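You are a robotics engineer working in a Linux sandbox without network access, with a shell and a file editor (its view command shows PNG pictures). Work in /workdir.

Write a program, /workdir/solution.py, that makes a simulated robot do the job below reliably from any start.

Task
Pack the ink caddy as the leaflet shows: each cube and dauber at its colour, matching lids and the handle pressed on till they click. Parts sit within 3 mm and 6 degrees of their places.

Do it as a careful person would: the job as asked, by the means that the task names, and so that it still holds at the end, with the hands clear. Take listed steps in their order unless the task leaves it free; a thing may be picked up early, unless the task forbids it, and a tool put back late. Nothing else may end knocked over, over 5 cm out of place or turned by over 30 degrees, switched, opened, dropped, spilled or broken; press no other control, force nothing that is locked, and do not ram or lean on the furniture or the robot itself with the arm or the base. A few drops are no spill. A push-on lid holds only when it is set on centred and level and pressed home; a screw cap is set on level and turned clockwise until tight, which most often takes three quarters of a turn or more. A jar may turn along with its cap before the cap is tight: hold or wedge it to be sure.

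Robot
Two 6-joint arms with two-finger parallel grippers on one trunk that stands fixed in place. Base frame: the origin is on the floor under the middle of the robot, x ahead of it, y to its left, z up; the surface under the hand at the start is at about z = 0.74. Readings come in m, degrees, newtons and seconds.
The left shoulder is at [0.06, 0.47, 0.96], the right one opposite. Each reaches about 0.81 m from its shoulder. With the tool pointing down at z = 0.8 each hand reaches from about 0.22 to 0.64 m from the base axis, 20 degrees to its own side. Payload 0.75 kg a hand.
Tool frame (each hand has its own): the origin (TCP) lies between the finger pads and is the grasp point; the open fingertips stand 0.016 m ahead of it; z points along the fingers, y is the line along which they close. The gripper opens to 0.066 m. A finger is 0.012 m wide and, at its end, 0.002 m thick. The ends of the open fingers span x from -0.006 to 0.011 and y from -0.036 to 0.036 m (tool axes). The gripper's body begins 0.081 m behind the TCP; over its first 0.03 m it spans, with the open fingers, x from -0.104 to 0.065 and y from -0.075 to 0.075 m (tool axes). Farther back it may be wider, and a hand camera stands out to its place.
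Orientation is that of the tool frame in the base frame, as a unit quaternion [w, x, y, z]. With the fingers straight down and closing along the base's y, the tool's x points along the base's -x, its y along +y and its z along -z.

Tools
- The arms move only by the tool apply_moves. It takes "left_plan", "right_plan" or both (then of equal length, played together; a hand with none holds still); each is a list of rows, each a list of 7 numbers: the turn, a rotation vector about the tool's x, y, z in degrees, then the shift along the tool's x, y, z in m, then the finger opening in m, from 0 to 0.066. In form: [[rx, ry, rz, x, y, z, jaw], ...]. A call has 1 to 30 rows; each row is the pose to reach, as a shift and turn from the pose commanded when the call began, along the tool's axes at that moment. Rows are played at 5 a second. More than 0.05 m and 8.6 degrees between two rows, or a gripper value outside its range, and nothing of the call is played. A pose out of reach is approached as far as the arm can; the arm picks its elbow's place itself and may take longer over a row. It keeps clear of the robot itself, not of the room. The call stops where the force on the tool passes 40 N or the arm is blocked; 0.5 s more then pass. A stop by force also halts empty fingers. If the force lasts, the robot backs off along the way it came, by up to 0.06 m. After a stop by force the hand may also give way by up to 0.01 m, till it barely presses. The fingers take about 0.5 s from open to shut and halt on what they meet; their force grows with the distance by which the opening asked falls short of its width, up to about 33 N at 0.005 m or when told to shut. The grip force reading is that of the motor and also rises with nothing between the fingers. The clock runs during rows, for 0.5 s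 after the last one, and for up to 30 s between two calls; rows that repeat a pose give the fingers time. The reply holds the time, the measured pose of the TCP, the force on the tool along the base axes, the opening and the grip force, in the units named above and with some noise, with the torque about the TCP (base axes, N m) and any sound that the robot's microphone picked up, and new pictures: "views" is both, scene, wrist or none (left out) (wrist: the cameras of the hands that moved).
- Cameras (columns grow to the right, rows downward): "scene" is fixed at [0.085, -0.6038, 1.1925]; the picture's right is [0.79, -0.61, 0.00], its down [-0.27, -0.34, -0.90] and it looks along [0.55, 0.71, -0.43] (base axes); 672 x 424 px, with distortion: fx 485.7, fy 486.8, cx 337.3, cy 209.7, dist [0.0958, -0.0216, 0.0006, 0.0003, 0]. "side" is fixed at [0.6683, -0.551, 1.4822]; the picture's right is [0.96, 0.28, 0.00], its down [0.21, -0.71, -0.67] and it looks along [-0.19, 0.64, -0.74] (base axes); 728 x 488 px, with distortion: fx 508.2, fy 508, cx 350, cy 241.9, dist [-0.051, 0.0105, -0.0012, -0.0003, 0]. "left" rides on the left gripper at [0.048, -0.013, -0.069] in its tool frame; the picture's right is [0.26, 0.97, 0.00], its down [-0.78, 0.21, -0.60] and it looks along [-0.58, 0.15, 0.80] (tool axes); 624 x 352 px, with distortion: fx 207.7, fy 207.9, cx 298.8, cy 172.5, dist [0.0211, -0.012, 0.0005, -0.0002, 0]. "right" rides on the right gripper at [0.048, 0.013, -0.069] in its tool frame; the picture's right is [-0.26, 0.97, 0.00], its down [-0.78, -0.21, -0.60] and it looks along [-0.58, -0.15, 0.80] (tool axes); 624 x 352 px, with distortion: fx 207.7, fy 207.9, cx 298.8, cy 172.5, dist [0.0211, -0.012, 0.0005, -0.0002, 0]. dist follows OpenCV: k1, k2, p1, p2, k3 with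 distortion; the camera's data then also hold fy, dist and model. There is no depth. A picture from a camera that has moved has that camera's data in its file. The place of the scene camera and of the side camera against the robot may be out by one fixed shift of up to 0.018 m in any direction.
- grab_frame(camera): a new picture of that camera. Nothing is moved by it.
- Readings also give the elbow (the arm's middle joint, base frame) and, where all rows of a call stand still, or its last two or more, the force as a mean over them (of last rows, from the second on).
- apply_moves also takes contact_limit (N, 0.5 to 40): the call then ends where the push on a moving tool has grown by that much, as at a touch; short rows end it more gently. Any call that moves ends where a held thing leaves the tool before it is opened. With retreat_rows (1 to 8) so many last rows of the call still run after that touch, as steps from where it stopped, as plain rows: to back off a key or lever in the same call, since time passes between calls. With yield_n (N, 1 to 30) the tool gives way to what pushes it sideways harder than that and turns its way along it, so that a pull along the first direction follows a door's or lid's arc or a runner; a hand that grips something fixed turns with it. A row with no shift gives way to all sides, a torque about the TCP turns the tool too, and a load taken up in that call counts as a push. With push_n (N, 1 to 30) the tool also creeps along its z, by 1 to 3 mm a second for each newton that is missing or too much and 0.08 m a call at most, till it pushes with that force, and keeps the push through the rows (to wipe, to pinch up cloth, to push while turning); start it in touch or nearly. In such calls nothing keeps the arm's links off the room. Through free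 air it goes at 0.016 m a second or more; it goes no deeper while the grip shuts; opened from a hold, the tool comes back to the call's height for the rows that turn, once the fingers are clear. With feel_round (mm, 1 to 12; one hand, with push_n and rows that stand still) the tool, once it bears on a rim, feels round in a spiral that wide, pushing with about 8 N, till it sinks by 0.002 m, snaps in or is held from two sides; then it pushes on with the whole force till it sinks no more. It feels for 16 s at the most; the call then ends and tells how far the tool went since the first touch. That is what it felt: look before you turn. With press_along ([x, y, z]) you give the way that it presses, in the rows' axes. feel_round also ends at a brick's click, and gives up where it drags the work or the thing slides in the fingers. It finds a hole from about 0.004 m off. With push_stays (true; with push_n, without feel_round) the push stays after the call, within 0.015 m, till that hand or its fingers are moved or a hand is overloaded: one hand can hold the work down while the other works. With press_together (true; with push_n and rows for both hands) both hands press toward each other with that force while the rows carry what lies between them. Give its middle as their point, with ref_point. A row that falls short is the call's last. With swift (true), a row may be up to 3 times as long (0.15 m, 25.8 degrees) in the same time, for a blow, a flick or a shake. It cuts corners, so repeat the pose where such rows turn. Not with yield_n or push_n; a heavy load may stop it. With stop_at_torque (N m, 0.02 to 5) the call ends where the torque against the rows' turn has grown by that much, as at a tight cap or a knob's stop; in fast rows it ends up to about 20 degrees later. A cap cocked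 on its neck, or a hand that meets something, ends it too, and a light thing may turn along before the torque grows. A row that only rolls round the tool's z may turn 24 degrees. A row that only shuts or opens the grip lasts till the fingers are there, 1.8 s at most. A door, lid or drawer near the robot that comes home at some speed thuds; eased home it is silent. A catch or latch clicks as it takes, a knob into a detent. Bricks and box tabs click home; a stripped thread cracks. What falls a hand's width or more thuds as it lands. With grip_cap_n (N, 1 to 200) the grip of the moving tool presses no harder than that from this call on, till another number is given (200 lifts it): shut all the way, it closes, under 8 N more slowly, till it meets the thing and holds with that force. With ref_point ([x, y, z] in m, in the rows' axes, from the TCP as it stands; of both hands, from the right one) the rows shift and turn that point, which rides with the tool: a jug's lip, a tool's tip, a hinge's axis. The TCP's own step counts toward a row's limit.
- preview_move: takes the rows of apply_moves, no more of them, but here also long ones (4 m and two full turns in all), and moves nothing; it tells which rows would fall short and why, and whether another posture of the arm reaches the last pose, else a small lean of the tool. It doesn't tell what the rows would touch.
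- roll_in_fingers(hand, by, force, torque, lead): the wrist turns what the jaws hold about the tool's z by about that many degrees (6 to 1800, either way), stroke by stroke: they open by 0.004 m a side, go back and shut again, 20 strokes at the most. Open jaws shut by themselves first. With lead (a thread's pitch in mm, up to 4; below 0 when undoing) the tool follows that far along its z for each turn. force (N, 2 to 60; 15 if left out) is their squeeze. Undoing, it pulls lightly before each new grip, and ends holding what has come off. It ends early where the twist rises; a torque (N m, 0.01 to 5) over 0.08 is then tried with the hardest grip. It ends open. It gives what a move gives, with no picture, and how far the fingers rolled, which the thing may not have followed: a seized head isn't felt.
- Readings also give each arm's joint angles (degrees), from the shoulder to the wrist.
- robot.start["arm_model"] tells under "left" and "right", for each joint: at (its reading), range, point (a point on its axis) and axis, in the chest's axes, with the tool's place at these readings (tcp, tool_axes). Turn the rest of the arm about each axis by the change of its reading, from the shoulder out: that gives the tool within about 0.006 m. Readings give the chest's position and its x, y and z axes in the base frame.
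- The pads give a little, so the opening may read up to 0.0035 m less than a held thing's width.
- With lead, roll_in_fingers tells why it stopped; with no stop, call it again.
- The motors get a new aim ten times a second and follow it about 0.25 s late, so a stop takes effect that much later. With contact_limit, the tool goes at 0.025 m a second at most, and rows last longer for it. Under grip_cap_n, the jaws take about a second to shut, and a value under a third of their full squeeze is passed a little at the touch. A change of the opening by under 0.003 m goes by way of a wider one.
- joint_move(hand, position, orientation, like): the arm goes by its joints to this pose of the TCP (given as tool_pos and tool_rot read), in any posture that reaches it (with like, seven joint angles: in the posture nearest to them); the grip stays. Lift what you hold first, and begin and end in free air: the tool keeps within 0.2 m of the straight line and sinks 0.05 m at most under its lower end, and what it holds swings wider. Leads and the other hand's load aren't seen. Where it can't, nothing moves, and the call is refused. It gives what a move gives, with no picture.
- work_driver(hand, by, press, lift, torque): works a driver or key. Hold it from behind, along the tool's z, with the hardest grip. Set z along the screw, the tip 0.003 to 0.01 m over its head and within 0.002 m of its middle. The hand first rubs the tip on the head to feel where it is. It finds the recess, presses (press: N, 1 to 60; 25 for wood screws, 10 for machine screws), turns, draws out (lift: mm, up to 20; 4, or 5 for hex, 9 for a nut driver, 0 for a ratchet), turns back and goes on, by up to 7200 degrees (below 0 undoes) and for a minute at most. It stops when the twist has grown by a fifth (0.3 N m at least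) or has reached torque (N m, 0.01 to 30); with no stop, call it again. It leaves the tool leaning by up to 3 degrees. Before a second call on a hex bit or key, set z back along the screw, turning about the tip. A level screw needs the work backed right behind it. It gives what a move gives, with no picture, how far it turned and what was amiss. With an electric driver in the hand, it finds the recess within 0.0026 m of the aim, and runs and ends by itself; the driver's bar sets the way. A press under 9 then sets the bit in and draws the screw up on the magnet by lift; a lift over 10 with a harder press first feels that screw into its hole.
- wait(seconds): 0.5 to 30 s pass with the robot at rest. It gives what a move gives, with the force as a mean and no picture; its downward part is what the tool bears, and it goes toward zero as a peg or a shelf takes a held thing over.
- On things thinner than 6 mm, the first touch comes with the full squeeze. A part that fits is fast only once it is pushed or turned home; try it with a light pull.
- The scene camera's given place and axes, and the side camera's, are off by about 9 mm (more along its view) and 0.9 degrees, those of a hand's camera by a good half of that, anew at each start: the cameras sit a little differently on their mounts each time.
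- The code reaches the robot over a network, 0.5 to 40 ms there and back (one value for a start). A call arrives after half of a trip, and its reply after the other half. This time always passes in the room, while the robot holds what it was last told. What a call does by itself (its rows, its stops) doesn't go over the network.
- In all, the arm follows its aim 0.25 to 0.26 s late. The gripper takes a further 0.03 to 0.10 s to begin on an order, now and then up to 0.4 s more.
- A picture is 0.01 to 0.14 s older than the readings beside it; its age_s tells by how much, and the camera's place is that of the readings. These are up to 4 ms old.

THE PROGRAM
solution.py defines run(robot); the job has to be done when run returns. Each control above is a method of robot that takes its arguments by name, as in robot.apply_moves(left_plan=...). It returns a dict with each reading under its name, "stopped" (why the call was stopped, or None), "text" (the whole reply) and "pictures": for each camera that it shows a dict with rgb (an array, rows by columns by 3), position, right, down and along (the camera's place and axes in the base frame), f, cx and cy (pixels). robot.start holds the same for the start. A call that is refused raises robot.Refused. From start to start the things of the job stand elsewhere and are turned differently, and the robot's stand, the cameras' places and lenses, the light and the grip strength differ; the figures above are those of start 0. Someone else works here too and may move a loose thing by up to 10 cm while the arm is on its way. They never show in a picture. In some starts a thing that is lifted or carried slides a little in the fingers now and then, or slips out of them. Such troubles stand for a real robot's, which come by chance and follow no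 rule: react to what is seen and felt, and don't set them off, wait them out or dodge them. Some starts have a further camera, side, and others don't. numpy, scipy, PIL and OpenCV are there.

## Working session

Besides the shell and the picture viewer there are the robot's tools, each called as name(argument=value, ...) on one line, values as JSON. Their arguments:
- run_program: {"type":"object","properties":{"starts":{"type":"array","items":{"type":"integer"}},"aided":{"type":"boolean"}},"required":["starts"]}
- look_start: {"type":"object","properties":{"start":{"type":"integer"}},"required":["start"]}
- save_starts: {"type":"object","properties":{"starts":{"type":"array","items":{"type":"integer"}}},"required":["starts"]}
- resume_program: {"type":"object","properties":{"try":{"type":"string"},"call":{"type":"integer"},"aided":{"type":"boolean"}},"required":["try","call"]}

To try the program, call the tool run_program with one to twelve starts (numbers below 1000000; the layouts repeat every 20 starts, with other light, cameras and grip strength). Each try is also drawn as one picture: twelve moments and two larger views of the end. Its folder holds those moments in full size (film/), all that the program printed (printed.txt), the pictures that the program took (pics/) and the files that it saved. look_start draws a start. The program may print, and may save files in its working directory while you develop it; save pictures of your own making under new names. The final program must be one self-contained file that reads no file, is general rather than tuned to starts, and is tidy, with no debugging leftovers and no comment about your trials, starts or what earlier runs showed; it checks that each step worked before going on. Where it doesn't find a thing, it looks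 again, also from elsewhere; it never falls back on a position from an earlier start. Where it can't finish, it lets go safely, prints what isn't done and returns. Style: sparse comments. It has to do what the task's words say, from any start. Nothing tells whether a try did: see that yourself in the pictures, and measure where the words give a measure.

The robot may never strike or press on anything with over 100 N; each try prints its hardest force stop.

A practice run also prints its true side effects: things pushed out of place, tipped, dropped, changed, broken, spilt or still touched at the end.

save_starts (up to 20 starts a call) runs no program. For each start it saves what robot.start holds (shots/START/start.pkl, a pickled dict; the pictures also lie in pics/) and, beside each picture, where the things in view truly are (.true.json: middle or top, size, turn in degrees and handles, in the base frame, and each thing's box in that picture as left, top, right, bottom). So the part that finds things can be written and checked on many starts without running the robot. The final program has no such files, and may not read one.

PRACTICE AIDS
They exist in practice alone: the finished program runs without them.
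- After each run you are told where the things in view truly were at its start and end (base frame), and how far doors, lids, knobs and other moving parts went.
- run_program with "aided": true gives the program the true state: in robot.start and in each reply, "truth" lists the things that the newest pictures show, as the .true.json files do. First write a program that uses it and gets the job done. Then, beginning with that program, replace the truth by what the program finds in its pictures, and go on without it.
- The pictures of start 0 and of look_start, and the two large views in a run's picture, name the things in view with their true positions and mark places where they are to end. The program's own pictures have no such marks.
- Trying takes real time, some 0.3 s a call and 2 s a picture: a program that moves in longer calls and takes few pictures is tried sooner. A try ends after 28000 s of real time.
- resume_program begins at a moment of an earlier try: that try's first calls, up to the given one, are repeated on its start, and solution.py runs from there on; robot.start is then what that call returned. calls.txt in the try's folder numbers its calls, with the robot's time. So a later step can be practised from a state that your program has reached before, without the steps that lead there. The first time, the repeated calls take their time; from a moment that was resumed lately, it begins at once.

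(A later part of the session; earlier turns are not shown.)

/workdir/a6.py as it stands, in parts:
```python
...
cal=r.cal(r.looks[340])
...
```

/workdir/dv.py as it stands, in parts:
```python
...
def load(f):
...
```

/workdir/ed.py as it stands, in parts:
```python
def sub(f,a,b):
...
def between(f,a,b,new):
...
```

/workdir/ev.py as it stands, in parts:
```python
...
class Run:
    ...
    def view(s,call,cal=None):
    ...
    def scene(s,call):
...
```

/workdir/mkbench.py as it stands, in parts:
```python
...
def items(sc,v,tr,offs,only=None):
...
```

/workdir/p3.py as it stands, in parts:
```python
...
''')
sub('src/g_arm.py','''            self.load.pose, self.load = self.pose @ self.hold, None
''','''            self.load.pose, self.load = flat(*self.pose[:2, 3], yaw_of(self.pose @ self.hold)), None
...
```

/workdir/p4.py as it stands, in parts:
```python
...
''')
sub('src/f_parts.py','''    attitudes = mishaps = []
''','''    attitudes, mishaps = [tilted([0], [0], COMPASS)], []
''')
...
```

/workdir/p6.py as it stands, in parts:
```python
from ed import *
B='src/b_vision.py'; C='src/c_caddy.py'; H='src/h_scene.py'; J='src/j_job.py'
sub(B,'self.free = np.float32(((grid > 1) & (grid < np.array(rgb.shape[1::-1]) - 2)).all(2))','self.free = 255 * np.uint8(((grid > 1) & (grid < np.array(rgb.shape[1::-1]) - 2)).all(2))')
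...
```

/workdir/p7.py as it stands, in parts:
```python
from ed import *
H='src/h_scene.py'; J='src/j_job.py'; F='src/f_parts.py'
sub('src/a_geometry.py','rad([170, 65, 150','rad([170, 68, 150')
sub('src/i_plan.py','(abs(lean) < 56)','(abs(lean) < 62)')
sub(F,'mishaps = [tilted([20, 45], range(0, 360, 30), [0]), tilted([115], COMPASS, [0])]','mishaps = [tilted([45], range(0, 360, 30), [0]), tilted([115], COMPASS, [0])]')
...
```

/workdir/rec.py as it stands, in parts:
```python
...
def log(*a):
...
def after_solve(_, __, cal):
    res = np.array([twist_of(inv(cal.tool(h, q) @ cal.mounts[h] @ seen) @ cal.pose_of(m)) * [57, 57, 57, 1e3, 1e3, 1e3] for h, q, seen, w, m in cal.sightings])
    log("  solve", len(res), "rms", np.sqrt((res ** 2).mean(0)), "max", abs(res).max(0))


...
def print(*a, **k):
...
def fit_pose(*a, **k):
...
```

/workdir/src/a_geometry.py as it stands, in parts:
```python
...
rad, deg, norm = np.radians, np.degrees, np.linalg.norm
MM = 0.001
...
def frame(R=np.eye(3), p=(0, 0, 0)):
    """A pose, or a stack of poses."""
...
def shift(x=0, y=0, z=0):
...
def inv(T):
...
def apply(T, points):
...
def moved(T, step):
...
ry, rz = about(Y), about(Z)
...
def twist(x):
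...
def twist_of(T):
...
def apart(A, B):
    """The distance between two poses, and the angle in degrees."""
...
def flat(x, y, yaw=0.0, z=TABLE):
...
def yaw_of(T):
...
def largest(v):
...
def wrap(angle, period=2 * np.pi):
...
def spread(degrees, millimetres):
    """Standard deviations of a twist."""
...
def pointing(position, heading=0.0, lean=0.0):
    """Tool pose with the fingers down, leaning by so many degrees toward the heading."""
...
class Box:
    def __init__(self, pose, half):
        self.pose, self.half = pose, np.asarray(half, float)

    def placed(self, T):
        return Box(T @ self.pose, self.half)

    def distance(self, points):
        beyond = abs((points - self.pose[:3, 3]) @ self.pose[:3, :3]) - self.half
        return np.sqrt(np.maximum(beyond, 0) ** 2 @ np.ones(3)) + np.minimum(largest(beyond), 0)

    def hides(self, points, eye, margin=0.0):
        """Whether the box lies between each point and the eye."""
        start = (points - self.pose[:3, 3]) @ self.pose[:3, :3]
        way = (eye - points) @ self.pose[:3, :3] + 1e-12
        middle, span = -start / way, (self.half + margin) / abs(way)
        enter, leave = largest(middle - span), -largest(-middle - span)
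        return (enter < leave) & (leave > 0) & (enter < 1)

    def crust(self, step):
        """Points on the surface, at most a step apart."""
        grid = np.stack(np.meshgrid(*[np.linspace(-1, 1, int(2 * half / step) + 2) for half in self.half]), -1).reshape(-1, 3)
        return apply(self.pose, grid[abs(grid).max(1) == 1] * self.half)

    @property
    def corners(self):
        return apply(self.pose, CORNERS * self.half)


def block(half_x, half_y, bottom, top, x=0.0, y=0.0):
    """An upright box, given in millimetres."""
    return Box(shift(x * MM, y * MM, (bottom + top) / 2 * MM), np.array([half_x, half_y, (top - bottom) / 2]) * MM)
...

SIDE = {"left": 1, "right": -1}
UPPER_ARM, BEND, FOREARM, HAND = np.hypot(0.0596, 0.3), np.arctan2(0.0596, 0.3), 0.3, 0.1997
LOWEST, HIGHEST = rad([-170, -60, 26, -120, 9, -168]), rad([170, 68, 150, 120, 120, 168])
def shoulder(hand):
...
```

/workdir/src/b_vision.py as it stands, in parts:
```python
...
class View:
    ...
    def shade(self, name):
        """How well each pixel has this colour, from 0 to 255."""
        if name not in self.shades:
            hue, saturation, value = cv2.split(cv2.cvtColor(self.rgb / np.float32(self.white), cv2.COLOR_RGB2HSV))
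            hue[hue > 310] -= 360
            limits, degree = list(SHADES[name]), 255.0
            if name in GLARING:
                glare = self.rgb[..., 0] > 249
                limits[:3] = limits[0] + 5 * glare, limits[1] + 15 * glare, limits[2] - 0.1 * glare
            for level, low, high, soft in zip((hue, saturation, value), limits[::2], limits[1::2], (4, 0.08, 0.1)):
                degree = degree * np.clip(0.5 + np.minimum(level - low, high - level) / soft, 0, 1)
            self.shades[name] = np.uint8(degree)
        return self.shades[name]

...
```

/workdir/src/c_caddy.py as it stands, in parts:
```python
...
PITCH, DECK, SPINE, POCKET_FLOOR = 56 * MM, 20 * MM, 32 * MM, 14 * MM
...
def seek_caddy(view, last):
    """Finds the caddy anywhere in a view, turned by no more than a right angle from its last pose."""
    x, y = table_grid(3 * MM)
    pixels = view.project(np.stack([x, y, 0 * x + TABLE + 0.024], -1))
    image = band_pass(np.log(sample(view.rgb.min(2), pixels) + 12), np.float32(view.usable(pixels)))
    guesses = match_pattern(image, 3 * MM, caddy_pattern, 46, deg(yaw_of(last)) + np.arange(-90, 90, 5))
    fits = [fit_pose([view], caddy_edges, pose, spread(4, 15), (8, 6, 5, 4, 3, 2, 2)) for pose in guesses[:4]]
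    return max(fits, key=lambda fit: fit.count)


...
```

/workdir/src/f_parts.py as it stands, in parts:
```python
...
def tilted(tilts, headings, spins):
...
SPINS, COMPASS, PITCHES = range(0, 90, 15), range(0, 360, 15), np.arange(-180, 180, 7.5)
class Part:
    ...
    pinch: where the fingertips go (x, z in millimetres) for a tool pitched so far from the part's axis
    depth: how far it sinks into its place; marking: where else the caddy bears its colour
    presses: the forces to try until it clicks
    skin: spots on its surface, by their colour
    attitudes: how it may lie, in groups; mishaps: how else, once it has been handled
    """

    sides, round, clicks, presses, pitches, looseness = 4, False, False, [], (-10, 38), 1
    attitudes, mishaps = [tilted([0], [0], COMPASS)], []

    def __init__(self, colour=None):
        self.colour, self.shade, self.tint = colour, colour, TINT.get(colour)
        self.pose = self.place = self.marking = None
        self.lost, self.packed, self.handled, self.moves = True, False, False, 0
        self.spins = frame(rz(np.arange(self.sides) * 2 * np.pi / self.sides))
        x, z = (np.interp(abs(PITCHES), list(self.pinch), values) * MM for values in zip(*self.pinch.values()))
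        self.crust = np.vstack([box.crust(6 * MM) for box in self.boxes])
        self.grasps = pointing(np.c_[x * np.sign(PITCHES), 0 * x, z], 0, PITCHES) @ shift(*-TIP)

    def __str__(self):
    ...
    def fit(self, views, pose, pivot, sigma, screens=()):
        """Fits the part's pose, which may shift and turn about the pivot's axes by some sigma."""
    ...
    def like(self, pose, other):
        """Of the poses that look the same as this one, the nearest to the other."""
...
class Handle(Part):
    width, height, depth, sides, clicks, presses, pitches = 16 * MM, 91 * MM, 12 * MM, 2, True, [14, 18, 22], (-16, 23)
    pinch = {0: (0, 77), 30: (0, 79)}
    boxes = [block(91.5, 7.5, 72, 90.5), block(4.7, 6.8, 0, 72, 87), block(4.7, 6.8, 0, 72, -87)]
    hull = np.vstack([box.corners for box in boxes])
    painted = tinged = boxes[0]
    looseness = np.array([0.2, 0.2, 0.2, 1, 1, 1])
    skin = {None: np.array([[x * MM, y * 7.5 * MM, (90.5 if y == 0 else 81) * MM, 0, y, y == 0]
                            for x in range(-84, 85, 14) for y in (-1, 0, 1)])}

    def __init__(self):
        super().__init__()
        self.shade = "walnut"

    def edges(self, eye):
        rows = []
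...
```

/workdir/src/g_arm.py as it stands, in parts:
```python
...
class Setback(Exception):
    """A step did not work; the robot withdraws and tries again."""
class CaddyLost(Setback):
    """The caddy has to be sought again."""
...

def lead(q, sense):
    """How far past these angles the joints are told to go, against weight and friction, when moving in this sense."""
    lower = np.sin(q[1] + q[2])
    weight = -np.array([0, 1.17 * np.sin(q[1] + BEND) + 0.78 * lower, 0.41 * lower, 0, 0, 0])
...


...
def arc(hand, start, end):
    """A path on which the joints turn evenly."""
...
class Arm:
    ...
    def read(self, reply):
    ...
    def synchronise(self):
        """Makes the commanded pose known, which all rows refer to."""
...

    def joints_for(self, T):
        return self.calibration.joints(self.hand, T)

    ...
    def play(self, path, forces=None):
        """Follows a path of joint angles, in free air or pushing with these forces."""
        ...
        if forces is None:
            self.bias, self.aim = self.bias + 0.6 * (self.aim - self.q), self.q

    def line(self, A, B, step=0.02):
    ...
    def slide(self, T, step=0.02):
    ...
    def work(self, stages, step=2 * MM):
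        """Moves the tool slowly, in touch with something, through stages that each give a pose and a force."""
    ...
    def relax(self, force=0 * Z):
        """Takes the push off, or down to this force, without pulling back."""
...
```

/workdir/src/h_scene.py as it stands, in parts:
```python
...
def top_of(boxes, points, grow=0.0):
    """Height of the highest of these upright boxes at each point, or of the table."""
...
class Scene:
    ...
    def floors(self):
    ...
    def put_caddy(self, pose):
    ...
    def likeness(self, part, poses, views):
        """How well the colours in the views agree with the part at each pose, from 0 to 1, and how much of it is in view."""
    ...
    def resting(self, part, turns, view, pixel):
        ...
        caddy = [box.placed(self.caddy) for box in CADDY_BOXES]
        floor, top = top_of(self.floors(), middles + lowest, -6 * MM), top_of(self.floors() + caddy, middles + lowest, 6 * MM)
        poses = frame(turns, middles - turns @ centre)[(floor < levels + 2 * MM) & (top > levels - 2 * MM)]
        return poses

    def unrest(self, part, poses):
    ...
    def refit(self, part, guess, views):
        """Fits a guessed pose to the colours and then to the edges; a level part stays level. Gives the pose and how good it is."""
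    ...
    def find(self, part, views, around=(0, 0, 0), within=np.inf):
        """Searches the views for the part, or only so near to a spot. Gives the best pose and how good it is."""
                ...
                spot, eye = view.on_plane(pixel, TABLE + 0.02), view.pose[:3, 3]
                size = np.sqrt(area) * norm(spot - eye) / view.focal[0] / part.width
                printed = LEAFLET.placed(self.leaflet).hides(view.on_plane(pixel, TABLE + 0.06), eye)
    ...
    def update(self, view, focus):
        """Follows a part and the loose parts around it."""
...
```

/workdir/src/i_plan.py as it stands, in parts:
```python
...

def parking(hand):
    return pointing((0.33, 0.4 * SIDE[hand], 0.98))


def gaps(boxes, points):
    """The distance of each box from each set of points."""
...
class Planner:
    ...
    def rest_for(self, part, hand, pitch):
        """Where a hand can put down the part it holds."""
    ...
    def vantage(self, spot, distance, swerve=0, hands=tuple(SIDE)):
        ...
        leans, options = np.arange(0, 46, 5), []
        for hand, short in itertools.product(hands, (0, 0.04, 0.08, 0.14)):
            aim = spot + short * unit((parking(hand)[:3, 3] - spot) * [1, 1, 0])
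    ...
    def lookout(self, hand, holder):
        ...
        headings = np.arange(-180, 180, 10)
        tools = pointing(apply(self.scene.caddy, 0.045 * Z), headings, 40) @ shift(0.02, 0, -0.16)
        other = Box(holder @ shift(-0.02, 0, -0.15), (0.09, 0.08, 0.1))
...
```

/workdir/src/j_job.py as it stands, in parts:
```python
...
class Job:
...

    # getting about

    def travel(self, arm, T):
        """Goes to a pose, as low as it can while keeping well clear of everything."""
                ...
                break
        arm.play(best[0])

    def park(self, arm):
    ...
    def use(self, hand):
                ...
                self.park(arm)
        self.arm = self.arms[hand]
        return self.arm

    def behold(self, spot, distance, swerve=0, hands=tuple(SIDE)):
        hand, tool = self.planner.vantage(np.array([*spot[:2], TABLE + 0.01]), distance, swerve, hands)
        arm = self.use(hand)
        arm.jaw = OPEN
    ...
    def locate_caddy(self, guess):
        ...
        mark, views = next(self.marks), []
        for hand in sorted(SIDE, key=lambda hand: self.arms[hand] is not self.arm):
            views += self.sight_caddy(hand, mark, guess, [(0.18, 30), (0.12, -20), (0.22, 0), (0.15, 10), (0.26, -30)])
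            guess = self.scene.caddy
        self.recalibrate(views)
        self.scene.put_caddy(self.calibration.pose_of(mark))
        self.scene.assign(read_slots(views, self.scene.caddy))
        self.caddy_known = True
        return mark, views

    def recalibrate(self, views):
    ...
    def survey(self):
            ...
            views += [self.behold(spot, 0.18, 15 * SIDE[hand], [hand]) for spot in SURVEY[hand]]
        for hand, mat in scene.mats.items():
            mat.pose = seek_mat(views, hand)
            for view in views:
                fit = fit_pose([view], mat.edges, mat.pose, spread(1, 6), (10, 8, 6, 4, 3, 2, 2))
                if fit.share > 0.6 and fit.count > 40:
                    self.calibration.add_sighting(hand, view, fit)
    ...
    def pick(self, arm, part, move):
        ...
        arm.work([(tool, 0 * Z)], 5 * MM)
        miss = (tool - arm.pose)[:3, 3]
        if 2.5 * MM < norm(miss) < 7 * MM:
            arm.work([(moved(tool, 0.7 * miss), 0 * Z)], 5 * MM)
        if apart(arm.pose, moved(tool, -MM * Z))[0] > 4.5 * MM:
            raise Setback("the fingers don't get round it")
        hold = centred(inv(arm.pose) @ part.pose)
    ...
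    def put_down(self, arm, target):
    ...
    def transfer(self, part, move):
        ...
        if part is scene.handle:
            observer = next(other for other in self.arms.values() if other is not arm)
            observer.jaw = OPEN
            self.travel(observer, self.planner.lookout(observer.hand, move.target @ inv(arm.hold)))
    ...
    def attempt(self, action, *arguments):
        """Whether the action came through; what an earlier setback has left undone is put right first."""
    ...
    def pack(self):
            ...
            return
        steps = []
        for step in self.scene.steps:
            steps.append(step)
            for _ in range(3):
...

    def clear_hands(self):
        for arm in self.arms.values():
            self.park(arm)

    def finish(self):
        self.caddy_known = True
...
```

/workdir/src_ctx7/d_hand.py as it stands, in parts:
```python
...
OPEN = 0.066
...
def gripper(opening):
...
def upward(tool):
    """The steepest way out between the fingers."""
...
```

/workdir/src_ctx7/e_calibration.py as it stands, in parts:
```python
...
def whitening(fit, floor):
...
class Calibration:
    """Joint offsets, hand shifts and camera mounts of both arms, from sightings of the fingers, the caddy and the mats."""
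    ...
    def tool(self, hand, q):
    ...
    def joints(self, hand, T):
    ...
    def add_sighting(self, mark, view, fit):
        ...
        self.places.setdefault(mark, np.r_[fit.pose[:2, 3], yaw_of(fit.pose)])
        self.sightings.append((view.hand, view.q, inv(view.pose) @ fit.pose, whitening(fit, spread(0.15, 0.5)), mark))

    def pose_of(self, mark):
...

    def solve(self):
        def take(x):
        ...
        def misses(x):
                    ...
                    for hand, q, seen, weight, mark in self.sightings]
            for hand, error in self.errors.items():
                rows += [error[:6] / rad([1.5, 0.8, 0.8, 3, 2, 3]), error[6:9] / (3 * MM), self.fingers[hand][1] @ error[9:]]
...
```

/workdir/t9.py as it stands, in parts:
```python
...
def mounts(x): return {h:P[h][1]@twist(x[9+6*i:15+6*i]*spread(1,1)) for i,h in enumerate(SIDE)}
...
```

```bash
cd /workdir && cat > a8.py <<'EOF'
from ev import *
np.set_printoptions(precision=1,suppress=True,linewidth=200)
for f in sorted(glob.glob('runs/02[46]_*')):
    ev=load(f+'/events.pkl'); out=''
    # first calibration and last
    es=[e for e in ev if e['state']['cal']['errors']['left'].any()]
    for e in (es[0],es[-1]):
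        out+=' | '+' '.join(f"{norm(e['state']['cal']['errors'][h][6:9])*1e3:.1f}" for h in SIDE)
    out+=' '+str([deg(es[-1]['state']['cal']['errors'][h][:6]) for h in SIDE])
    worst=0
    for e in ev:
        for h in SIDE:
            worst=max(worst,abs(deg(e['state']['arms'][h]['bias'])).max())
    print(f[5:],out,round(worst,2))
EOF
OMP_NUM_THREADS=1 python a8.py; (OMP_NUM_THREADS=1 python bench.py cube,lid,dauber 4 | tail -12)
```

```text
024_start20  | 0.5 1.6 | 0.7 3.0 [array([-1.7, -0.3,  0.2,  4. , -0.4,  0.8]), array([ 0.5,  0.3, -0.1, -0.6, -2.1, -2.9])] 0.78
024_start21  | 2.3 0.8 | 1.8 2.2 [array([-2.8, -0.6,  0. ,  8. , -0.8,  0.7]), array([ 0.1,  0.2, -0.2, -0.8, -0.6,  2.4])] 0.72
024_start22  | 1.3 0.6 | 0.6 1.1 [array([-0.2,  0.1, -0.2, -0.9,  0.2,  0. ]), array([-0.3,  0. , -0.5,  1.9, -0.9, -1.9])] 0.83
024_start23  | 1.1 0.7 | 0.4 1.2 [array([ 0.1,  0.3, -0.6,  1.8, -1.7, -1.8]), array([-0. ,  0.5, -0.8, -2. ,  1.6, -4.6])] 0.71
024_start25  | 0.4 0.5 | 0.5 1.6 [array([-0.5, -0.2,  0.3,  0.5,  2.2,  0.3]), array([ 0.2, -0. ,  0. ,  0.4,  1. , -0.2])] 1.01
024_start27  | 0.9 0.5 | 1.5 2.5 [array([ 1.4,  0.4, -0.4, -4.1, -1.1,  0.7]), array([-1.2,  0.2, -0.3,  3.5, -0.9,  3.2])] 0.84
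024_start35  | 1.0 1.3 | 0.9 1.6 [array([-0.1,  0.1, -0.3,  0.7, -0.9, -1. ]), array([-0.5, -0. , -0.4,  0.6,  0.3, -0.5])] 0.5
024_start38  | 0.4 1.2 | 0.7 1.7 [array([-0.5, -0.4,  0.2,  1.6, -1.3, -0.4]), array([ 0.8,  0.6, -0.8, -2.5, -0.5, -1.2])] 0.77
026_start20  | 0.2 1.7 | 0.9 2.7 [array([-1.7, -0.4,  0.2,  4. , -0.4,  0.8]), array([ 0.4,  0.2, -0.1, -0.5, -2. , -3. ])] 0.66
026_start22  | 1.3 0.5 | 0.5 1.2 [array([-0.2,  0. ,  0. , -0.9, -0. , -0. ]), array([-0.2,  0. , -0.6,  1.9, -0.8, -1.8])] 5.25
026_start24  | 0.6 0.6 | 1.8 1.0 [array([ 0.3,  0. ,  0.3, -0.7,  0.8, -2.2]), array([-0.8, -0.3,  0.1,  2.2,  2. ,  0.4])] 0.78
026_start25  | 0.5 0.4 | 0.5 1.3 [array([-0.5, -0.2,  0.2,  0.5,  2.3,  0.3]), array([ 0.3, -0.1, -0.1,  0.5,  1.2, -0.2])] 0.72
026_start26  | 0.8 0.4 | 2.5 1.6 [array([-1. , -0.8,  0.4,  2.7,  0.7, -0.9]), array([ 0.4,  0.3, -0.5, -0.6,  0.7, -0.6])] 0.58
026_start28  | 0.6 0.4 | 1.2 2.1 [array([-1.8, -0.2, -0. ,  3.1,  0.8,  1. ]), array([-0.5,  0.3, -0.6,  3.1, -2.2, -1.1])] 0.77
026_start29  | 0.8 0.5 | 1.3 1.6 [array([-1. , -0.4, -0. ,  2.7,  1. ,  5. ]), array([ 0.1,  0.1, -0.3, -0.5,  0.8,  1. ])] 6.97
026_start30  | 0.5 0.5 | 4.1 1.7 [array([ 0.7, -0.2, -0.6, -1.1, -1.5, -0.4]), array([ 0.8,  0.5, -1.1, -3.7,  0.8, -0.6])] 164.26
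026_start32  | 0.7 0.9 | 0.8 2.0 [array([-0.2,  0. ,  0.1,  0.6,  0. ,  2.1]), array([ 0. ,  0.4, -0.3, -0.1,  0.7, -0.8])] 0.59
026_start34  | 0.9 0.3 | 1.3 0.4 [array([-0.3, -0.2,  0.4,  1.3, -1. , -3. ]), array([-0.3, -0.1, -0.2,  0.4,  0.6, -0.2])] 2.51
026_start37  | 1.2 0.9 | 0.3 0.7 [array([ 0.2,  0.2, -0.3, -3.7,  0.7,  1.2]), array([ 0.3,  0. , -0.5,  1.5, -2.5,  1. ])] 1.1
026_start39  | 2.9 60.3 | 1.0 6.2 [array([ 3.5,  0.4, -0.3, -6.3,  1.1,  3.8]), array([ 2.8, -0.5,  0.8, -5.7,  2.3,  3.7])] 0.64
('cube', False, False) 22 good 22 weak 0 WRONG 0 none 0 score [0.71 0.79] [ 0.44 -0.08 -1.03] tilt err 0.2+-0.9 0.63s
('cube', False, True) 45 good 45 weak 0 WRONG 0 none 0 score [0.7  0.84] [-0.57  0.38 -0.47] tilt err 0.1+-0.3 0.61s
('cube', True, False) 9 good 9 weak 0 WRONG 0 none 0 score [0.6  0.72] [ 0.05  0.57 -1.2 ] tilt err -0.5+-1.5 0.58s
('cube', True, True) 8 good 7 weak 0 WRONG 1 none 0 score [0.57 0.63] [-0.69  1.07 -0.59] tilt err -1.0+-3.8 0.61s
('dauber', False, False) 38 good 38 weak 0 WRONG 0 none 0 score [0.48 0.61] [ 0.23 -0.15 -0.51] tilt err 0.0+-0.0 0.51s
('dauber', False, True) 10 good 10 weak 0 WRONG 0 none 0 score [0.53 0.56] [-0.7   0.79 -1.04] tilt err 0.1+-0.0 0.28s
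('dauber', True, False) 14 good 14 weak 0 WRONG 0 none 0 score [0.44 0.7 ] [ 0.94 -0.12 -0.57] tilt err 0.3+-1.2 0.51s
('dauber', True, True) 1 good 1 weak 0 WRONG 0 none 0 score [0.65 0.65] [ 0.46 -0.47 -1.15] tilt err 0.0+-0.0 0.43s
('lid', False, False) 7 good 7 weak 0 WRONG 0 none 0 score [0.73 0.78] [ 0.93  0.4  -0.53] tilt err 0.0+-0.0 0.61s
('lid', False, True) 4 good 4 weak 0 WRONG 0 none 0 score [0.9  0.96] [-0.62  1.85 -0.96] tilt err 0.0+-0.0 0.62s
('lid', True, False) 6 good 6 weak 0 WRONG 0 none 0 score [0.73 0.77] [-0.26  0.31 -0.94] tilt err 0.1+-1.2 0.61s
('lid', True, True) 2 good 2 weak 0 WRONG 0 none 0 score [0.73 0.77] [-2.2   2.26 -2.09] tilt err 2.6+-1.8 0.61s
```

```bash
cd /workdir && rm -rf src_ctx8 && cp -r src src_ctx8 && cat ed.py && python - <<'EOF'
from ed import *
# 1 pitch check
sub('src/c_caddy.py','''    fits = [fit_pose([view], caddy_edges, pose, spread(4, 15), (8, 6, 5, 4, 3, 2, 2)) for pose in guesses[:4]]
    return max(fits, key=lambda fit: fit.count)
''','''
    def best_fit(poses):
        fits = [fit_pose([view], caddy_edges, pose, spread(4, 15), (8, 6, 5, 4, 3, 2, 2)) for pose in poses]
        return max(fits, key=lambda fit: fit.count)
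    # most of the pattern also fits one pocket further along
    pose = best_fit(guesses[:6]).pose
    return best_fit([pose @ shift(column * PITCH) for column in (0, -1, 1)])
''')
# 2 consistency
between('src/e_calibration.py','    def solve(self):','            for hand, error in self.errors.items():','''    def miss(self, hand, q, seen, mark):
        return twist_of(inv(self.tool(hand, q) @ self.mounts[hand] @ seen) @ self.pose_of(mark))

    def agrees(self, mark):
        """Whether the sightings under a mark fit together, without a far shift of a hand."""
        misses = [self.miss(*sighting)[3:] for _, *sighting in self.sightings if sighting[-1] == mark]
        return norm([*misses, *(error[6:9] for error in self.errors.values())], axis=1).max() < 0.012

    def forget(self, mark):
        self.sightings = [sighting for sighting in self.sightings if sighting[-1] != mark]
        self.solve()

    def solve(self):
        def take(x):
            self.errors, self.places = dict(zip(SIDE, x[:30].reshape(2, 15))), dict(zip(self.places, x[30:].reshape(-1, 3)))
            self.mounts = {hand: twist(self.errors[hand][9:]) @ inv(self.fingers[hand][0]) for hand in SIDE}

        def misses(x):
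            take(x)
            rows = [weight @ self.miss(*sighting) for weight, *sighting in self.sightings]
''')
sub('src/e_calibration.py','self.sightings.append((view.hand, view.q, inv(view.pose) @ fit.pose, whitening(fit, spread(0.15, 0.5)), mark))','self.sightings.append((whitening(fit, spread(0.15, 0.5)), view.hand, view.q, inv(view.pose) @ fit.pose, mark))')
sub('rec.py','for h, q, seen, w, m in cal.sightings])','for w, h, q, seen, m in cal.sightings]).reshape(-1, 6)')
sub('rec.py','''    log("  solve", len(res), "rms", np.sqrt((res ** 2).mean(0)), "max", abs(res).max(0))''','''    log("  solve", len(res), *(("rms", np.sqrt((res ** 2).mean(0)), "max", abs(res).max(0)) if len(res) else ()))''')
sub('src/j_job.py','''        self.recalibrate(views)
        self.scene.put_caddy(self.calibration.pose_of(mark))
        self.scene.assign''','''        self.recalibrate(views)
        if not self.calibration.agrees(mark):
            self.calibration.forget(mark)
            raise CaddyLost("the views of the caddy disagree")
        self.scene.put_caddy(self.calibration.pose_of(mark))
        self.scene.assign''')
# 5
sub('src/h_scene.py','''        floor, top = top_of(self.floors(), middles + lowest, -6 * MM), top_of(self.floors() + caddy, middles + lowest, 6 * MM)
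        poses = frame(turns, middles - turns @ centre)[(floor < levels + 2 * MM) & (top > levels - 2 * MM)]
        return poses
''','''        floor, top = top_of(self.floors(), middles + lowest, -8 * MM), top_of(self.floors() + caddy, middles + lowest, 11 * MM)
        return frame(turns, middles - turns @ centre)[(floor < levels + 2 * MM) & (top > levels - 2 * MM)]
''')
# 6
sub('src/b_vision.py','''            hue, saturation, value = cv2.split(cv2.cvtColor(self.rgb / np.float32(self.white), cv2.COLOR_RGB2HSV))
''','''            balanced = self.rgb / np.float32(self.white)
            balanced = np.where(self.rgb > 251, largest(balanced)[..., None], balanced)
            hue, saturation, value = cv2.split(cv2.cvtColor(balanced, cv2.COLOR_RGB2HSV))
''')
sub('src/b_vision.py','''        """How well each pixel has this colour, from 0 to 255."""''','''        """How well each pixel has this colour, from 0 to 255. An overexposed channel counts as the brightest."""''')
EOF
cat src/e_calibration.py | sed -n 28,70p; OMP_NUM_THREADS=1 python a7.py; OMP_NUM_THREADS=1 python a6.py | cut -c1-10,100-; (OMP_NUM_THREADS=1 python bench.py cube,lid,dauber 4 | tail -12)
```

```text
def sub(f,a,b):
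    f='/workdir/'+f; s=open(f).read(); assert s.count(a)==1,(f,a,s.count(a)); open(f,'w').write(s.replace(a,b))
def between(f,a,b,new):
    f='/workdir/'+f; s=open(f).read(); assert s.count(a)==1,(f,a,s.count(a)); i=s.index(a); j=s.index(b,i+len(a)) if b else len(s); open(f,'w').write(s[:i]+new+s[j:])
        self.mounts[hand] = inv(fit.pose)

    def add_sighting(self, mark, view, fit):
        """Notes the sight of a thing that lies flat on the table, and has not moved since it was seen under this mark."""
        self.places.setdefault(mark, np.r_[fit.pose[:2, 3], yaw_of(fit.pose)])
        self.sightings.append((whitening(fit, spread(0.15, 0.5)), view.hand, view.q, inv(view.pose) @ fit.pose, mark))

    def pose_of(self, mark):
        return flat(*self.places[mark])

    def miss(self, hand, q, seen, mark):
        return twist_of(inv(self.tool(hand, q) @ self.mounts[hand] @ seen) @ self.pose_of(mark))

    def agrees(self, mark):
        """Whether the sightings under a mark fit together, without a far shift of a hand."""
        misses = [self.miss(*sighting)[3:] for _, *sighting in self.sightings if sighting[-1] == mark]
        return norm([*misses, *(error[6:9] for error in self.errors.values())], axis=1).max() < 0.012

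    def forget(self, mark):
        self.sightings = [sighting for sighting in self.sightings if sighting[-1] != mark]
        self.solve()

    def solve(self):
        def take(x):
            self.errors, self.places = dict(zip(SIDE, x[:30].reshape(2, 15))), dict(zip(self.places, x[30:].reshape(-1, 3)))
            self.mounts = {hand: twist(self.errors[hand][9:]) @ inv(self.fingers[hand][0]) for hand in SIDE}

        def misses(x):
            take(x)
            rows = [weight @ self.miss(*sighting) for weight, *sighting in self.sightings]
            for hand, error in self.errors.items():
                rows += [error[:6] / rad([1.5, 0.8, 0.8, 3, 2, 3]), error[6:9] / (3 * MM), self.fingers[hand][1] @ error[9:]]
            return np.concatenate(rows)

        start = np.concatenate([*self.errors.values(), *self.places.values()])
        take(least_squares(misses, start, loss="soft_l1", f_scale=2, x_scale=0.01, ftol=1e-3).x)


264 white [272.06 244.64 203.75] label rgb [254.82 254.72 253.18] has white 1.0 pale 0.0
    (array([0.98]), array([1.])) [1.] 0.9231296085923546
    (array([0.61]), array([1.])) [0.5] 0.5296773028830991
268 white [272.06 244.64 203.75] label rgb [254.8  254.66 252.83] has white 1.0 pale 0.0
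    (array([0.52]), array([1.])) [1.] 0.38539602684383817
    (array([0.21]), array([1.])) [0.5] 0.14095320798243988
270 white [272.06 244.64 203.75] label rgb [254.67 254.64 254.16] has white 1.0 pale 0.0
    (array([0.67]), array([1.])) [1.] 0.554643490455303
    (array([0.2]), array([1.])) [0.5] 0.21002582673260528
341 white [272.06 244.64 203.75] label rgb [196.03 171.62 136.75] has white 1.0 pale 0.0
    (array([0.98]), array([1.])) [1.] 0.8988265717078883
    (array([0.42]), array([1.])) [0.5] 0.3914397049406425
34 refit 0d 0.48 [622.13 212.01 748.82] [ 0.06 -0.01 -0.  ]
340 refit nd 0.67 [621.56 211.9  748.75] [-0.05  0.03  0.  ]
342 refit find 0.26 [629.39 208.54 740.01] [-0.06  0.02 -0.  ]
406 refit nd 0.57 [622.15 214.42 748.6 ] [-0.    0.01  0.  ]
412 refit .47 [621.83 214.5  748.78] [-0.   -0.03 -0.  ]
414 refit ind 0.54 [621.87 214.29 748.75] [-0.01 -0.03  0.  ]
418 refit find 0.52 [622.08 214.12 748.52] [-0.06 -0.08  0.  ]
432 refit d 0.55 [621.46 214.2  748.74] [ 0.02 -0.06  0.  ]
460 refit d 0.51 [621.85 214.22 748.57] [-0.02 -0.06  0.  ]
464 refit nd 0.52 [622.49 214.4  748.47] [ 0.   -0.04  0.  ]
468 refit find 0.54 [621.35 214.41 748.73] [ 0.02 -0.02  0.  ]
('cube', False, False) 22 good 22 weak 0 WRONG 0 none 0 score [0.71 0.79] [ 0.44 -0.08 -1.03] tilt err 0.2+-0.9 0.58s
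('cube', False, True) 45 good 45 weak 0 WRONG 0 none 0 score [0.7  0.84] [-0.55  0.37 -0.51] tilt err 0.1+-0.0 0.71s
('cube', True, False) 9 good 9 weak 0 WRONG 0 none 0 score [0.6  0.72] [ 0.05  0.57 -1.2 ] tilt err -0.5+-1.5 0.57s
('cube', True, True) 8 good 7 weak 0 WRONG 1 none 0 score [0.57 0.63] [-0.69  1.07 -0.59] tilt err -1.0+-3.8 0.68s
('dauber', False, False) 38 good 38 weak 0 WRONG 0 none 0 score [0.48 0.61] [ 0.23 -0.15 -0.51] tilt err 0.0+-0.0 0.49s
('dauber', False, True) 10 good 10 weak 0 WRONG 0 none 0 score [0.53 0.56] [-0.7   0.79 -1.04] tilt err 0.1+-0.0 0.32s
('dauber', True, False) 14 good 14 weak 0 WRONG 0 none 0 score [0.44 0.7 ] [ 0.94 -0.12 -0.57] tilt err 0.3+-1.2 0.50s
('dauber', True, True) 1 good 1 weak 0 WRONG 0 none 0 score [0.65 0.65] [ 0.46 -0.47 -1.15] tilt err 0.0+-0.0 0.50s
('lid', False, False) 7 good 7 weak 0 WRONG 0 none 0 score [0.73 0.78] [ 0.93  0.41 -0.54] tilt err 0.0+-0.0 0.53s
('lid', False, True) 4 good 4 weak 0 WRONG 0 none 0 score [0.9  0.96] [-0.62  1.85 -0.96] tilt err 0.0+-0.0 0.67s
('lid', True, False) 6 good 6 weak 0 WRONG 0 none 0 score [0.74 0.77] [-0.26  0.31 -0.94] tilt err 0.1+-1.2 0.60s
('lid', True, True) 2 good 2 weak 0 WRONG 0 none 0 score [0.73 0.77] [-2.2   2.26 -2.09] tilt err 2.6+-1.8 0.64s
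```

```bash
cd /workdir && python - <<'EOF'
from ed import *
J='src/j_job.py'
sub(J,'''    # getting about
''','''    @property
    def hands(self):
        """Both hands; first the one that travelled last."""
        return sorted(SIDE, key=lambda hand: hand != self.arm.hand)

    # getting about
''')
between(J,'        arm.play(best[0])','    def behold(','''        self.arm = arm
        arm.play(best[0])

    def clear_hands(self):
        for hand in self.hands:
            if not self.arms[hand].parked:
                self.travel(self.arms[hand], parking(hand))

    def use(self, hand):
        """Gives an arm to work with, once the other is out of its way."""
        if not self.arms[OTHER[hand]].parked:
            self.clear_hands()
        return self.arms[hand]

''')
s=open('/workdir/'+J).read().replace('sorted(SIDE, key=lambda hand: self.arms[hand] is not self.arm)','self.hands'); open('/workdir/'+J,'w').write(s)
sub(J,'''    def clear_hands(self):
        for arm in self.arms.values():
            self.park(arm)

''','')
sub(J,'''            observer = next(other for other in self.arms.values() if other is not arm)
''','''            observer = self.arms[OTHER[arm.hand]]
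''')
sub(J,'''        arm = self.arm
        arm.relax()
        arm.slide(moved(arm.pose, 0.035 * upward(arm.pose)), 0.01)
        if arm.load:
            self.put_down(arm, self.planner.rest_for(arm.load, arm.hand, arm.pitch))
''','''        self.arm.relax()
        self.arm.slide(moved(self.arm.pose, 0.035 * upward(self.arm.pose)), 0.01)
        for hand, arm in self.arms.items():
            if arm.load:
                self.put_down(self.use(hand), self.planner.rest_for(arm.load, hand, arm.pitch))
''')
between(J,'        miss = (tool - arm.pose)[:3, 3]','            raise Setback("the fingers don\'t get round it")','''        miss = (tool - arm.pose)[:3, 3]
        if 4 * MM < norm(miss - MM * Z) < 8 * MM:
            arm.work([(moved(tool, 0.5 * miss), 0 * Z)], 5 * MM)
        if norm((tool - arm.pose)[:3, 3] - MM * Z) > 4.5 * MM:
''')
sub(J,'''        for hand, mat in scene.mats.items():
            if hand in self.calibration.places:
                mat.pose = self.calibration.pose_of(hand)
''','''        for hand, mat in scene.mats.items():
            if hand not in self.calibration.places:
                raise CaddyLost(f"the {hand} mat is not to be seen")
            mat.pose = self.calibration.pose_of(hand)
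''')
sub(J,'raise CaddyLost(f"the {hand} mat','raise Setback(f"the {hand} mat')
sub(J,'''            return
        steps = []
''','''            return
        for part in self.scene.parts:
            if part.lost:
                self.attempt(self.search, part)
        steps = []
''')
sub('src/a_geometry.py','SIDE = {"left": 1, "right": -1}\n','SIDE, OTHER = {"left": 1, "right": -1}, {"left": "right", "right": "left"}\n')
sub('src/i_plan.py','''def parking(hand):
    return pointing((0.33, 0.4 * SIDE[hand], 0.98))


''','')
sub('src/i_plan.py','(0, 0.04, 0.08, 0.14)','(0, 0.04, 0.08, 0.14, 0.24, 0.36)')
G='src/g_arm.py'
sub(G,'''def lead(q, sense):''','''def parking(hand):
    return pointing((0.33, 0.4 * SIDE[hand], 0.98))


def lead(q, sense):''')
sub(G,'''    def joints_for(self, T):''','''    @property
    def parked(self):
        return apart(self.pose, parking(self.hand))[0] < 0.05

    def joints_for(self, T):''')
sub(G,'''            self.bias, self.aim = self.bias + 0.6 * (self.aim - self.q), self.q
''','''            if apart(self.pose, self.target)[0] > 0.02:
                self.synchronise()
                raise Setback(f"the {self.hand} arm was held up")
            self.bias, self.aim = np.clip(self.bias + 0.6 * (self.aim - self.q), *rad([-1.5, 1.5])), self.q
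''')
EOF
cat > a9.py <<'EOF'
from ev import *
# seek_caddy on the early caddy views of recent runs
for f in sorted(glob.glob('runs/02[46]_*')):
    r=Run(f[5:]); out=[]
    e0=next(e for e in r.events if e['kind']=='advance')
    out.append(str([sum(s[-1]==h for s in e0['state']['cal']['sightings']) for h in SIDE]))
    for c,e in r.looks.items():
        if e['by']=='behold' and (c<=15 or 58<c<80):
            t=e['truth'].get('weighted caddy')
            if not t: continue
            v=r.view(c); fit=seek_caddy(v,flat(.5,0,0))
            d=norm(fit.pose[:2,3]-t['centre'][:2])*1e3
            out.append(f"{c}:{d:.0f}/{fit.share:.2f}/{fit.count:.0f}"+('!!' if d>30 else ''))
    print(f[5:],' '.join(out),flush=True)
EOF
OMP_NUM_THREADS=1 python a9.py
```

```text
024_start20 [9, 6] 8:11/0.89/265 10:7/0.92/255 13:11/0.90/274 15:5/0.93/271
024_start21 [10, 10] 8:19/0.75/245 10:14/0.78/197 12:23/0.72/192 15:6/0.95/289 59:4/0.96/249
024_start22 [8, 7] 8:3/0.77/240 10:2/0.81/212 13:11/0.82/257 15:7/0.89/243 70:5/0.79/219 72:4/0.84/206 75:5/0.86/242 77:5/0.90/233
024_start23 [10, 8] 8:12/0.96/274 10:9/0.95/251 13:6/0.95/285 15:4/0.94/246
024_start25 [7, 6] 8:12/0.90/272 10:8/0.91/251 13:5/0.87/256 15:3/0.92/260 60:5/0.93/240
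024_start27 [10, 10] 8:14/0.93/288 10:7/0.96/263 13:8/0.90/275 15:5/0.92/267
024_start35 [8, 6] 8:6/0.73/226 10:4/0.79/211 13:2/0.80/240 15:1/0.86/236
024_start38 [10, 8] 8:8/0.81/246 10:6/0.84/235 13:9/0.89/251 15:3/0.94/257 67:4/0.82/239 69:3/0.88/228 72:4/0.93/267 74:5/0.96/246
026_start20 [9, 6] 8:11/0.90/267 10:7/0.93/257 13:11/0.91/276 15:5/0.93/275 68:4/0.92/259 70:4/0.94/240 73:5/0.92/272 75:5/0.96/266
026_start22 [8, 7] 8:3/0.77/240 10:2/0.82/213 13:11/0.82/257 15:7/0.88/241
026_start24 [9, 7] 8:6/0.92/287 10:5/0.92/253 13:10/0.95/286 15:4/0.92/235 64:4/0.96/148 66:4/0.92/141 68:4/0.93/145 70:5/0.96/142 72:5/0.84/190 75:5/0.95/281 77:5/0.94/240
026_start25 [8, 6] 8:12/0.90/272 10:8/0.90/250 13:5/0.83/254 15:3/0.92/260 69:5/0.92/260 71:6/0.93/236 74:5/0.88/253 76:5/0.94/245
026_start26 [8, 8] 8:6/0.83/249 10:1/0.88/214 13:1/0.90/269 15:1/0.92/231 71:1/0.92/256 73:0/0.94/229 76:1/0.87/247 78:3/0.92/228
026_start28 [8, 8] 8:9/0.93/273 10:5/0.95/247 13:19/0.89/283 15:14/0.89/238 70:6/0.94/263 72:6/0.95/234 75:7/0.91/276 77:8/0.94/233
026_start29 [7, 6] 8:10/0.75/234 10:4/0.82/212 13:2/0.87/226 15:2/0.95/250
026_start30 [9, 7] 8:11/0.94/250 10:8/0.95/266 13:10/0.96/251 15:3/0.95/256 69:4/0.95/243 71:4/0.97/260 74:3/0.96/278 76:2/0.96/264
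026_start32 [8, 6] 8:3/0.85/246 10:1/0.88/226 13:3/0.89/247 15:2/0.95/251 71:2/0.89/227 73:3/0.92/245 76:3/0.93/255 78:1/0.95/257
026_start34 [10, 8] 8:5/0.90/277 10:3/0.91/256 13:0/0.86/267 15:0/0.95/263 69:2/0.93/269 71:1/0.94/246 74:1/0.92/271 76:1/0.95/258
026_start37 [8, 6] 8:13/0.79/250 10:8/0.85/232 13:18/0.90/280 15:10/0.94/247
026_start39 [1, 0] 8:19/0.86/213 10:13/0.92/248 13:19/0.77/220 15:9/0.86/225 71:7/0.89/254 73:4/0.93/235 76:3/0.80/228 78:48/0.84/236!!
```

```bash
cd /workdir && cat > a10.py <<'EOF'
from ev import *
from scipy.spatial.distance import cdist
def body(cal,h,q):
    T=cal.tool(h,q); w=apply(T,[0,0,-HAND]); s=-SIDE[h]
    el=shoulder(h)+rz(s*q[0])@ry(q[1]+BEND)[:,2]*UPPER_ARM
    return apply(T,gripper(OPEN)), np.r_[np.linspace(el,w,12),np.linspace(shoulder(h),el,8)]
def gap(cal,ha,qa,hb,qb):
    ga,la=body(cal,ha,qa); gb,lb=body(cal,hb,qb)
    return min(cdist(ga,gb).min(),cdist(ga,lb).min()-.04,cdist(la,gb).min()-.04,cdist(la,lb).min()-.08)
for f in sorted(glob.glob('runs/02[456]_*')):
    try: r=Run(f[5:])
    except Exception: continue
    es=[e for e in r.events if e['kind']=='look' and e['state']['arms']['right']['load']=='handle' or e['state']['arms']['left']['load']=='handle']
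    if not es: continue
    e=es[0]; cal=r.cal(e); A=e['state']['arms']; h='right' if A['right']['load'] else 'left'; o=OTHER[h]
    pick=[x for x in r.events if x['call']<e['call'] and x['kind']=='look'][-1]
    q0=cal.joints(h,moved(cal.tool(h,pick['q']),.03*Z)); qh=A[h]['q']; qo=A[o]['q']
    appr=min(gap(cal,h,q,o,qo) for q in arc(h,q0,qh))
    up=cal.joints(h,moved(cal.tool(h,qh),.02*Z))
    out=min(gap(cal,h,q,o,qo) for q in arc(h,up,cal.joints(h,parking(h))))
    print(f[5:],h,'at hover',round(gap(cal,h,qh,o,qo)*1e3),'approach',round(appr*1e3),'exit',round(out*1e3),'obs',cal.tool(o,qo)[:3,3]*1e3,deg(qo).round(),'caddy yaw',round(deg(yaw_of(e['state']['caddy']))))
EOF
OMP_NUM_THREADS=1 python a10.py
```

```text
024_start21 right at hover 30 approach 30 exit 15 obs [313.54 131.53 893.17] [ 46.   7. 126.  52.  27. -88.] caddy yaw 11
024_start23 right at hover 26 approach 26 exit 11 obs [349.85 134.04 893.26] [ 34.  16. 112.  50.  49. -99.] caddy yaw -7
024_start35 right at hover 27 approach 27 exit 12 obs [208.95  24.19 893.85] [ 87.  27.  94. -45.  66. 110.] caddy yaw 86
024_start38 right at hover 30 approach 30 exit 19 obs [306.53 156.66 892.16] [ 40.   4. 130.  61.  29. -92.] caddy yaw -84
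025_start31 right at hover 33 approach 33 exit 18 obs [311.73 139.6  893.84] [ 41.   6. 128.  63.  29. -88.] caddy yaw 12
025_start33 right at hover 22 approach 22 exit 7 obs [207.83  37.85 894.11] [ 87.  25.  97. -46.  66. 114.] caddy yaw 89
026_start20 right at hover 30 approach 30 exit 15 obs [207.97  27.71 893.61] [ 89.  27.  94. -48.  65. 108.] caddy yaw -86
026_start22 right at hover 29 approach 29 exit 12 obs [216.38  -9.91 895.59] [ 87.  37.  76. -40.  77. 109.] caddy yaw -84
026_start24 right at hover 30 approach 30 exit 15 obs [354.76 128.88 895.05] [ 34.  17. 110.  53.  46. -98.] caddy yaw -8
026_start25 right at hover 29 approach 29 exit 14 obs [212.14  11.72 894.91] [ 87.  29.  90. -45.  63. 108.] caddy yaw -88
026_start26 right at hover 25 approach 25 exit 11 obs [304.05 118.96 892.  ] [ 46.   8. 125.  57.  25. -84.] caddy yaw 15
026_start28 right at hover 594 approach 569 exit 567 obs [327.85 399.34 977.03] [ 17. -13. 120.  -3.  72.  14.] caddy yaw 5
026_start29 right at hover 30 approach 30 exit 16 obs [210.41  37.29 896.25] [ 88.  25.  97. -48.  63. 105.] caddy yaw -85
026_start30 right at hover 30 approach 30 exit 14 obs [210.26 -31.31 893.15] [ 87.  41.  69. -39.  82. 109.] caddy yaw -71
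026_start32 right at hover 28 approach 28 exit 13 obs [212.93  63.79 892.64] [ 86.  18. 110. -51.  54. 105.] caddy yaw 77
026_start34 right at hover 30 approach 30 exit 15 obs [211.33   4.12 894.73] [ 87.  34.  81. -43.  76. 115.] caddy yaw -80
026_start37 right at hover 33 approach 33 exit 18 obs [199.38  -1.09 894.34] [ 88.  30.  87. -40.  67. 106.] caddy yaw 94
```

```bash
cd /workdir && cat > a11.py <<'EOF'
from ev import *
for f in sorted(glob.glob('runs/02[2-6]_*')):
    try: ev=load(f+'/events.pkl')
    except Exception: continue
    last={}; out=[]; held=set(); prevcall={}
    ev=[e for e in ev if e['kind']=='look']
    if not ev or ev[-1]['call']<100: continue
    for e in ev:
        loads={e['state']['arms'][h]['load'] for h in SIDE}
        for k,t in e['truth'].items():
            c=np.array(t['centre'])
            if k in loads: last.pop(k,None); held.add(k); continue
            if k in held: held.discard(k); last[k]=(c,t['tilt'],t['yaw']); continue
            if k in last and norm(c-last[k][0])>.012 and not (k=='weighted caddy' and c[0]<.38):
                T=Calibration(); T.__dict__.update(e['state']['cal']); p=T.tool(e['hand'],e['q'])[:3,3]
                out.append(f"{e['call']}:{k} {norm(c-last[k][0])*1e3:.0f}mm tilt {last[k][1]}>{t['tilt']} yaw {wrap(t['yaw']-last[k][2],360):.0f} by {e['by']} d={norm(p-last[k][0])*1e3:.0f}")
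            last[k]=(c,t['tilt'],t['yaw'])
    print(f[5:],ev[-1]['call'],out[:5])
EOF
OMP_NUM_THREADS=1 python a11.py; grep -h "handle" runs/02[3-6]*/log.txt | grep -E "SETBACK|moved" | head
```

```text
022_start20 258 ['254:purple cube 21mm tilt 0>0 yaw -2 by pick d=92']
022_start23 549 ['187:red cube 51mm tilt 0>0 yaw -6 by behold d=171', '187:orange cube 45mm tilt 0>0 yaw -7 by behold d=172', '187:yellow cube 40mm tilt 0>0 yaw -6 by behold d=190', '187:green cube 57mm tilt 0>0 yaw -6 by behold d=199', '187:blue cube 54mm tilt 0>0 yaw -6 by behold d=200']
022_start35 644 ['274:red cube 38mm tilt 0>0 yaw 4 by behold d=203', '274:orange cube 41mm tilt 0>0 yaw 4 by behold d=180']
023_start20 196 ['63:red cube 57mm tilt 15>0 yaw 20 by pick d=34']
023_start23 265 []
023_start35 3009 []
023_start36 554 ['63:red cube 54mm tilt 0>0 yaw 0 by pick d=80']
024_start20 796 []
024_start21 508 []
024_start22 799 ['210:orange lid 51mm tilt 19>1 yaw 17 by pick d=78']
024_start23 566 []
024_start25 294 []
024_start27 799 []
024_start35 800 []
024_start38 799 []
025_start20 799 []
025_start31 580 []
025_start33 798 []
026_start20 532 []
026_start22 664 []
026_start24 520 ['60:weighted caddy 32mm tilt 0>0 yaw 0 by draw_caddy d=85', '64:weighted caddy 53mm tilt 0>0 yaw 1 by behold d=169']
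026_start25 487 []
026_start26 544 []
026_start28 568 ['100:orange cube 67mm tilt 0>0 yaw -1 by pick d=35']
026_start29 567 []
026_start30 555 []
026_start32 514 []
026_start34 484 []
026_start37 567 ['240:red cube 45mm tilt 0>0 yaw 2 by behold d=202', '240:orange cube 45mm tilt 0>0 yaw 2 by behold d=181', '240:yellow cube 45mm tilt 0>0 yaw 2 by behold d=177', '240:green cube 48mm tilt 0>0 yaw 2 by behold d=196', '240:blue cube 48mm tilt 0>0 yaw 2 by behold d=175']
026_start39 848 ['87:red cube 45mm tilt 0>0 yaw -1 by pick d=35']
3012 7448.3   449   SETBACK Not packed: red cube, orange cube, yellow cube, green cube, blue cube, purple cube, red dauber, orange dauber, yellow dauber, green dauber, blue dauber, purple dauber, handle
 542  980.2   145   SETBACK handle, it isn't firmly in its place
 296  602.2   165   SETBACK Not packed: green cube, red lid, orange lid, yellow lid, green lid, blue lid, purple lid, red dauber, orange dauber, yellow dauber, green dauber, blue dauber, purple dauber, handle
 499  943.0   131   SETBACK handle, it isn't firmly in its place
 568 1530.5   184   SETBACK handle, the caddy is not where it was
 580 1563.7   188   SETBACK handle, the caddy is not to be seen
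```

```bash
cd /workdir && python - <<'EOF'
from ed import *
sub('src/i_plan.py','headings, 40) @ shift(0.02, 0, -0.16)','headings, 40) @ shift(0.02, 0, -0.185)')
sub('src/h_scene.py','/ view.focal[0] / part.width','/ view.focal[0] / part.bulk')
F='src/f_parts.py'
sub(F,'''        self.crust = np.vstack([box.crust(6 * MM) for box in self.boxes])
''','''        self.crust = np.vstack([box.crust(6 * MM) for box in self.boxes])
        self.bulk = 2 * np.sqrt(self.painted.half[:2].prod())
''')
sub(F,'''    looseness = np.array([0.2, 0.2, 0.2, 1, 1, 1])
''','''    looseness, attitudes = np.array([0.3, 0.3, 0.3, 1.5, 1.5, 1]), [tilted([0], [0], range(0, 180, 4))]
''')
sub(F,'''    attitudes, mishaps = [tilted([0], [0], COMPASS)], []
''','''    mishaps = []
''')
EOF
cat > a12.py <<'EOF'
from ev import *
# find the handle without its seat
for f in sys.argv[1:]:
    r=Run(f); e0=next(e for e in r.events if e['kind']=='advance'); cal=r.cal(e0); sc=r.scene(e0['call']); p=sc.handle; T=p.pose; p.lost=True
    sc.seats=lambda part: []
    out=[]
    for c,e in r.looks.items():
        if c<45:
            v=r.view(c,cal); sh=sc.likeness(p,T[None],[v])[1][0]; dist=norm(v.pose[:3,3]-p.middle)
            t=time.time(); pose,score=sc.find(p,[v]); t=time.time()-t
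            d,a=apart(T,p.like(pose,T)) if pose is not None else (0,0)
            if sh>.5 and dist<.35 or score>.2: out.append(f"{c}:sh{sh:.1f}/{dist:.2f} s{score:.2f}({sc.refit(p,T,[v])[1]:.2f}) d{d*1e3:.0f} a{a:.0f}")
    print(f,' | '.join(out),flush=True)
EOF
OMP_NUM_THREADS=1 python a12.py 026_start20 026_start22 026_start24 026_start26 026_start29 026_start34
```

```text
026_start20 8:sh0.0/0.39 s0.21(0.00) d472 a5 | 10:sh1.0/0.40 s0.29(0.47) d288 a0 | 17:sh1.0/0.24 s0.65(0.65) d2 a0 | 19:sh0.7/0.26 s0.15(0.57) d34 a3 | 34:sh0.0/0.49 s0.24(0.00) d527 a2
026_start22 17:sh0.9/0.25 s0.67(0.62) d3 a0 | 34:sh0.0/0.50 s0.21(0.00) d523 a2
026_start24 8:sh0.0/0.43 s0.25(0.00) d343 a80 | 17:sh0.8/0.26 s0.12(0.65) d236 a6 | 21:sh0.5/0.32 s0.12(0.51) d59 a23 | 25:sh0.0/0.42 s0.22(0.00) d308 a81 | 30:sh0.5/0.62 s0.22(0.34) d354 a81 | 34:sh0.0/0.54 s0.22(0.00) d574 a7
026_start26 17:sh0.8/0.25 s0.11(0.62) d85 a52 | 21:sh0.7/0.30 s0.21(0.55) d34 a7
026_start29 13:sh0.5/0.36 s0.21(0.45) d330 a3 | 17:sh1.0/0.24 s0.12(0.58) d252 a5 | 19:sh0.6/0.26 s0.16(0.39) d46 a1 | 23:sh0.6/0.29 s0.11(0.52) d65 a16
026_start34 10:sh1.0/0.41 s0.22(0.52) d279 a9 | 15:sh0.0/0.24 s0.29(0.00) d283 a10 | 17:sh1.0/0.24 s0.61(0.62) d1 a0 | 19:sh0.8/0.27 s0.22(0.59) d40 a0
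```

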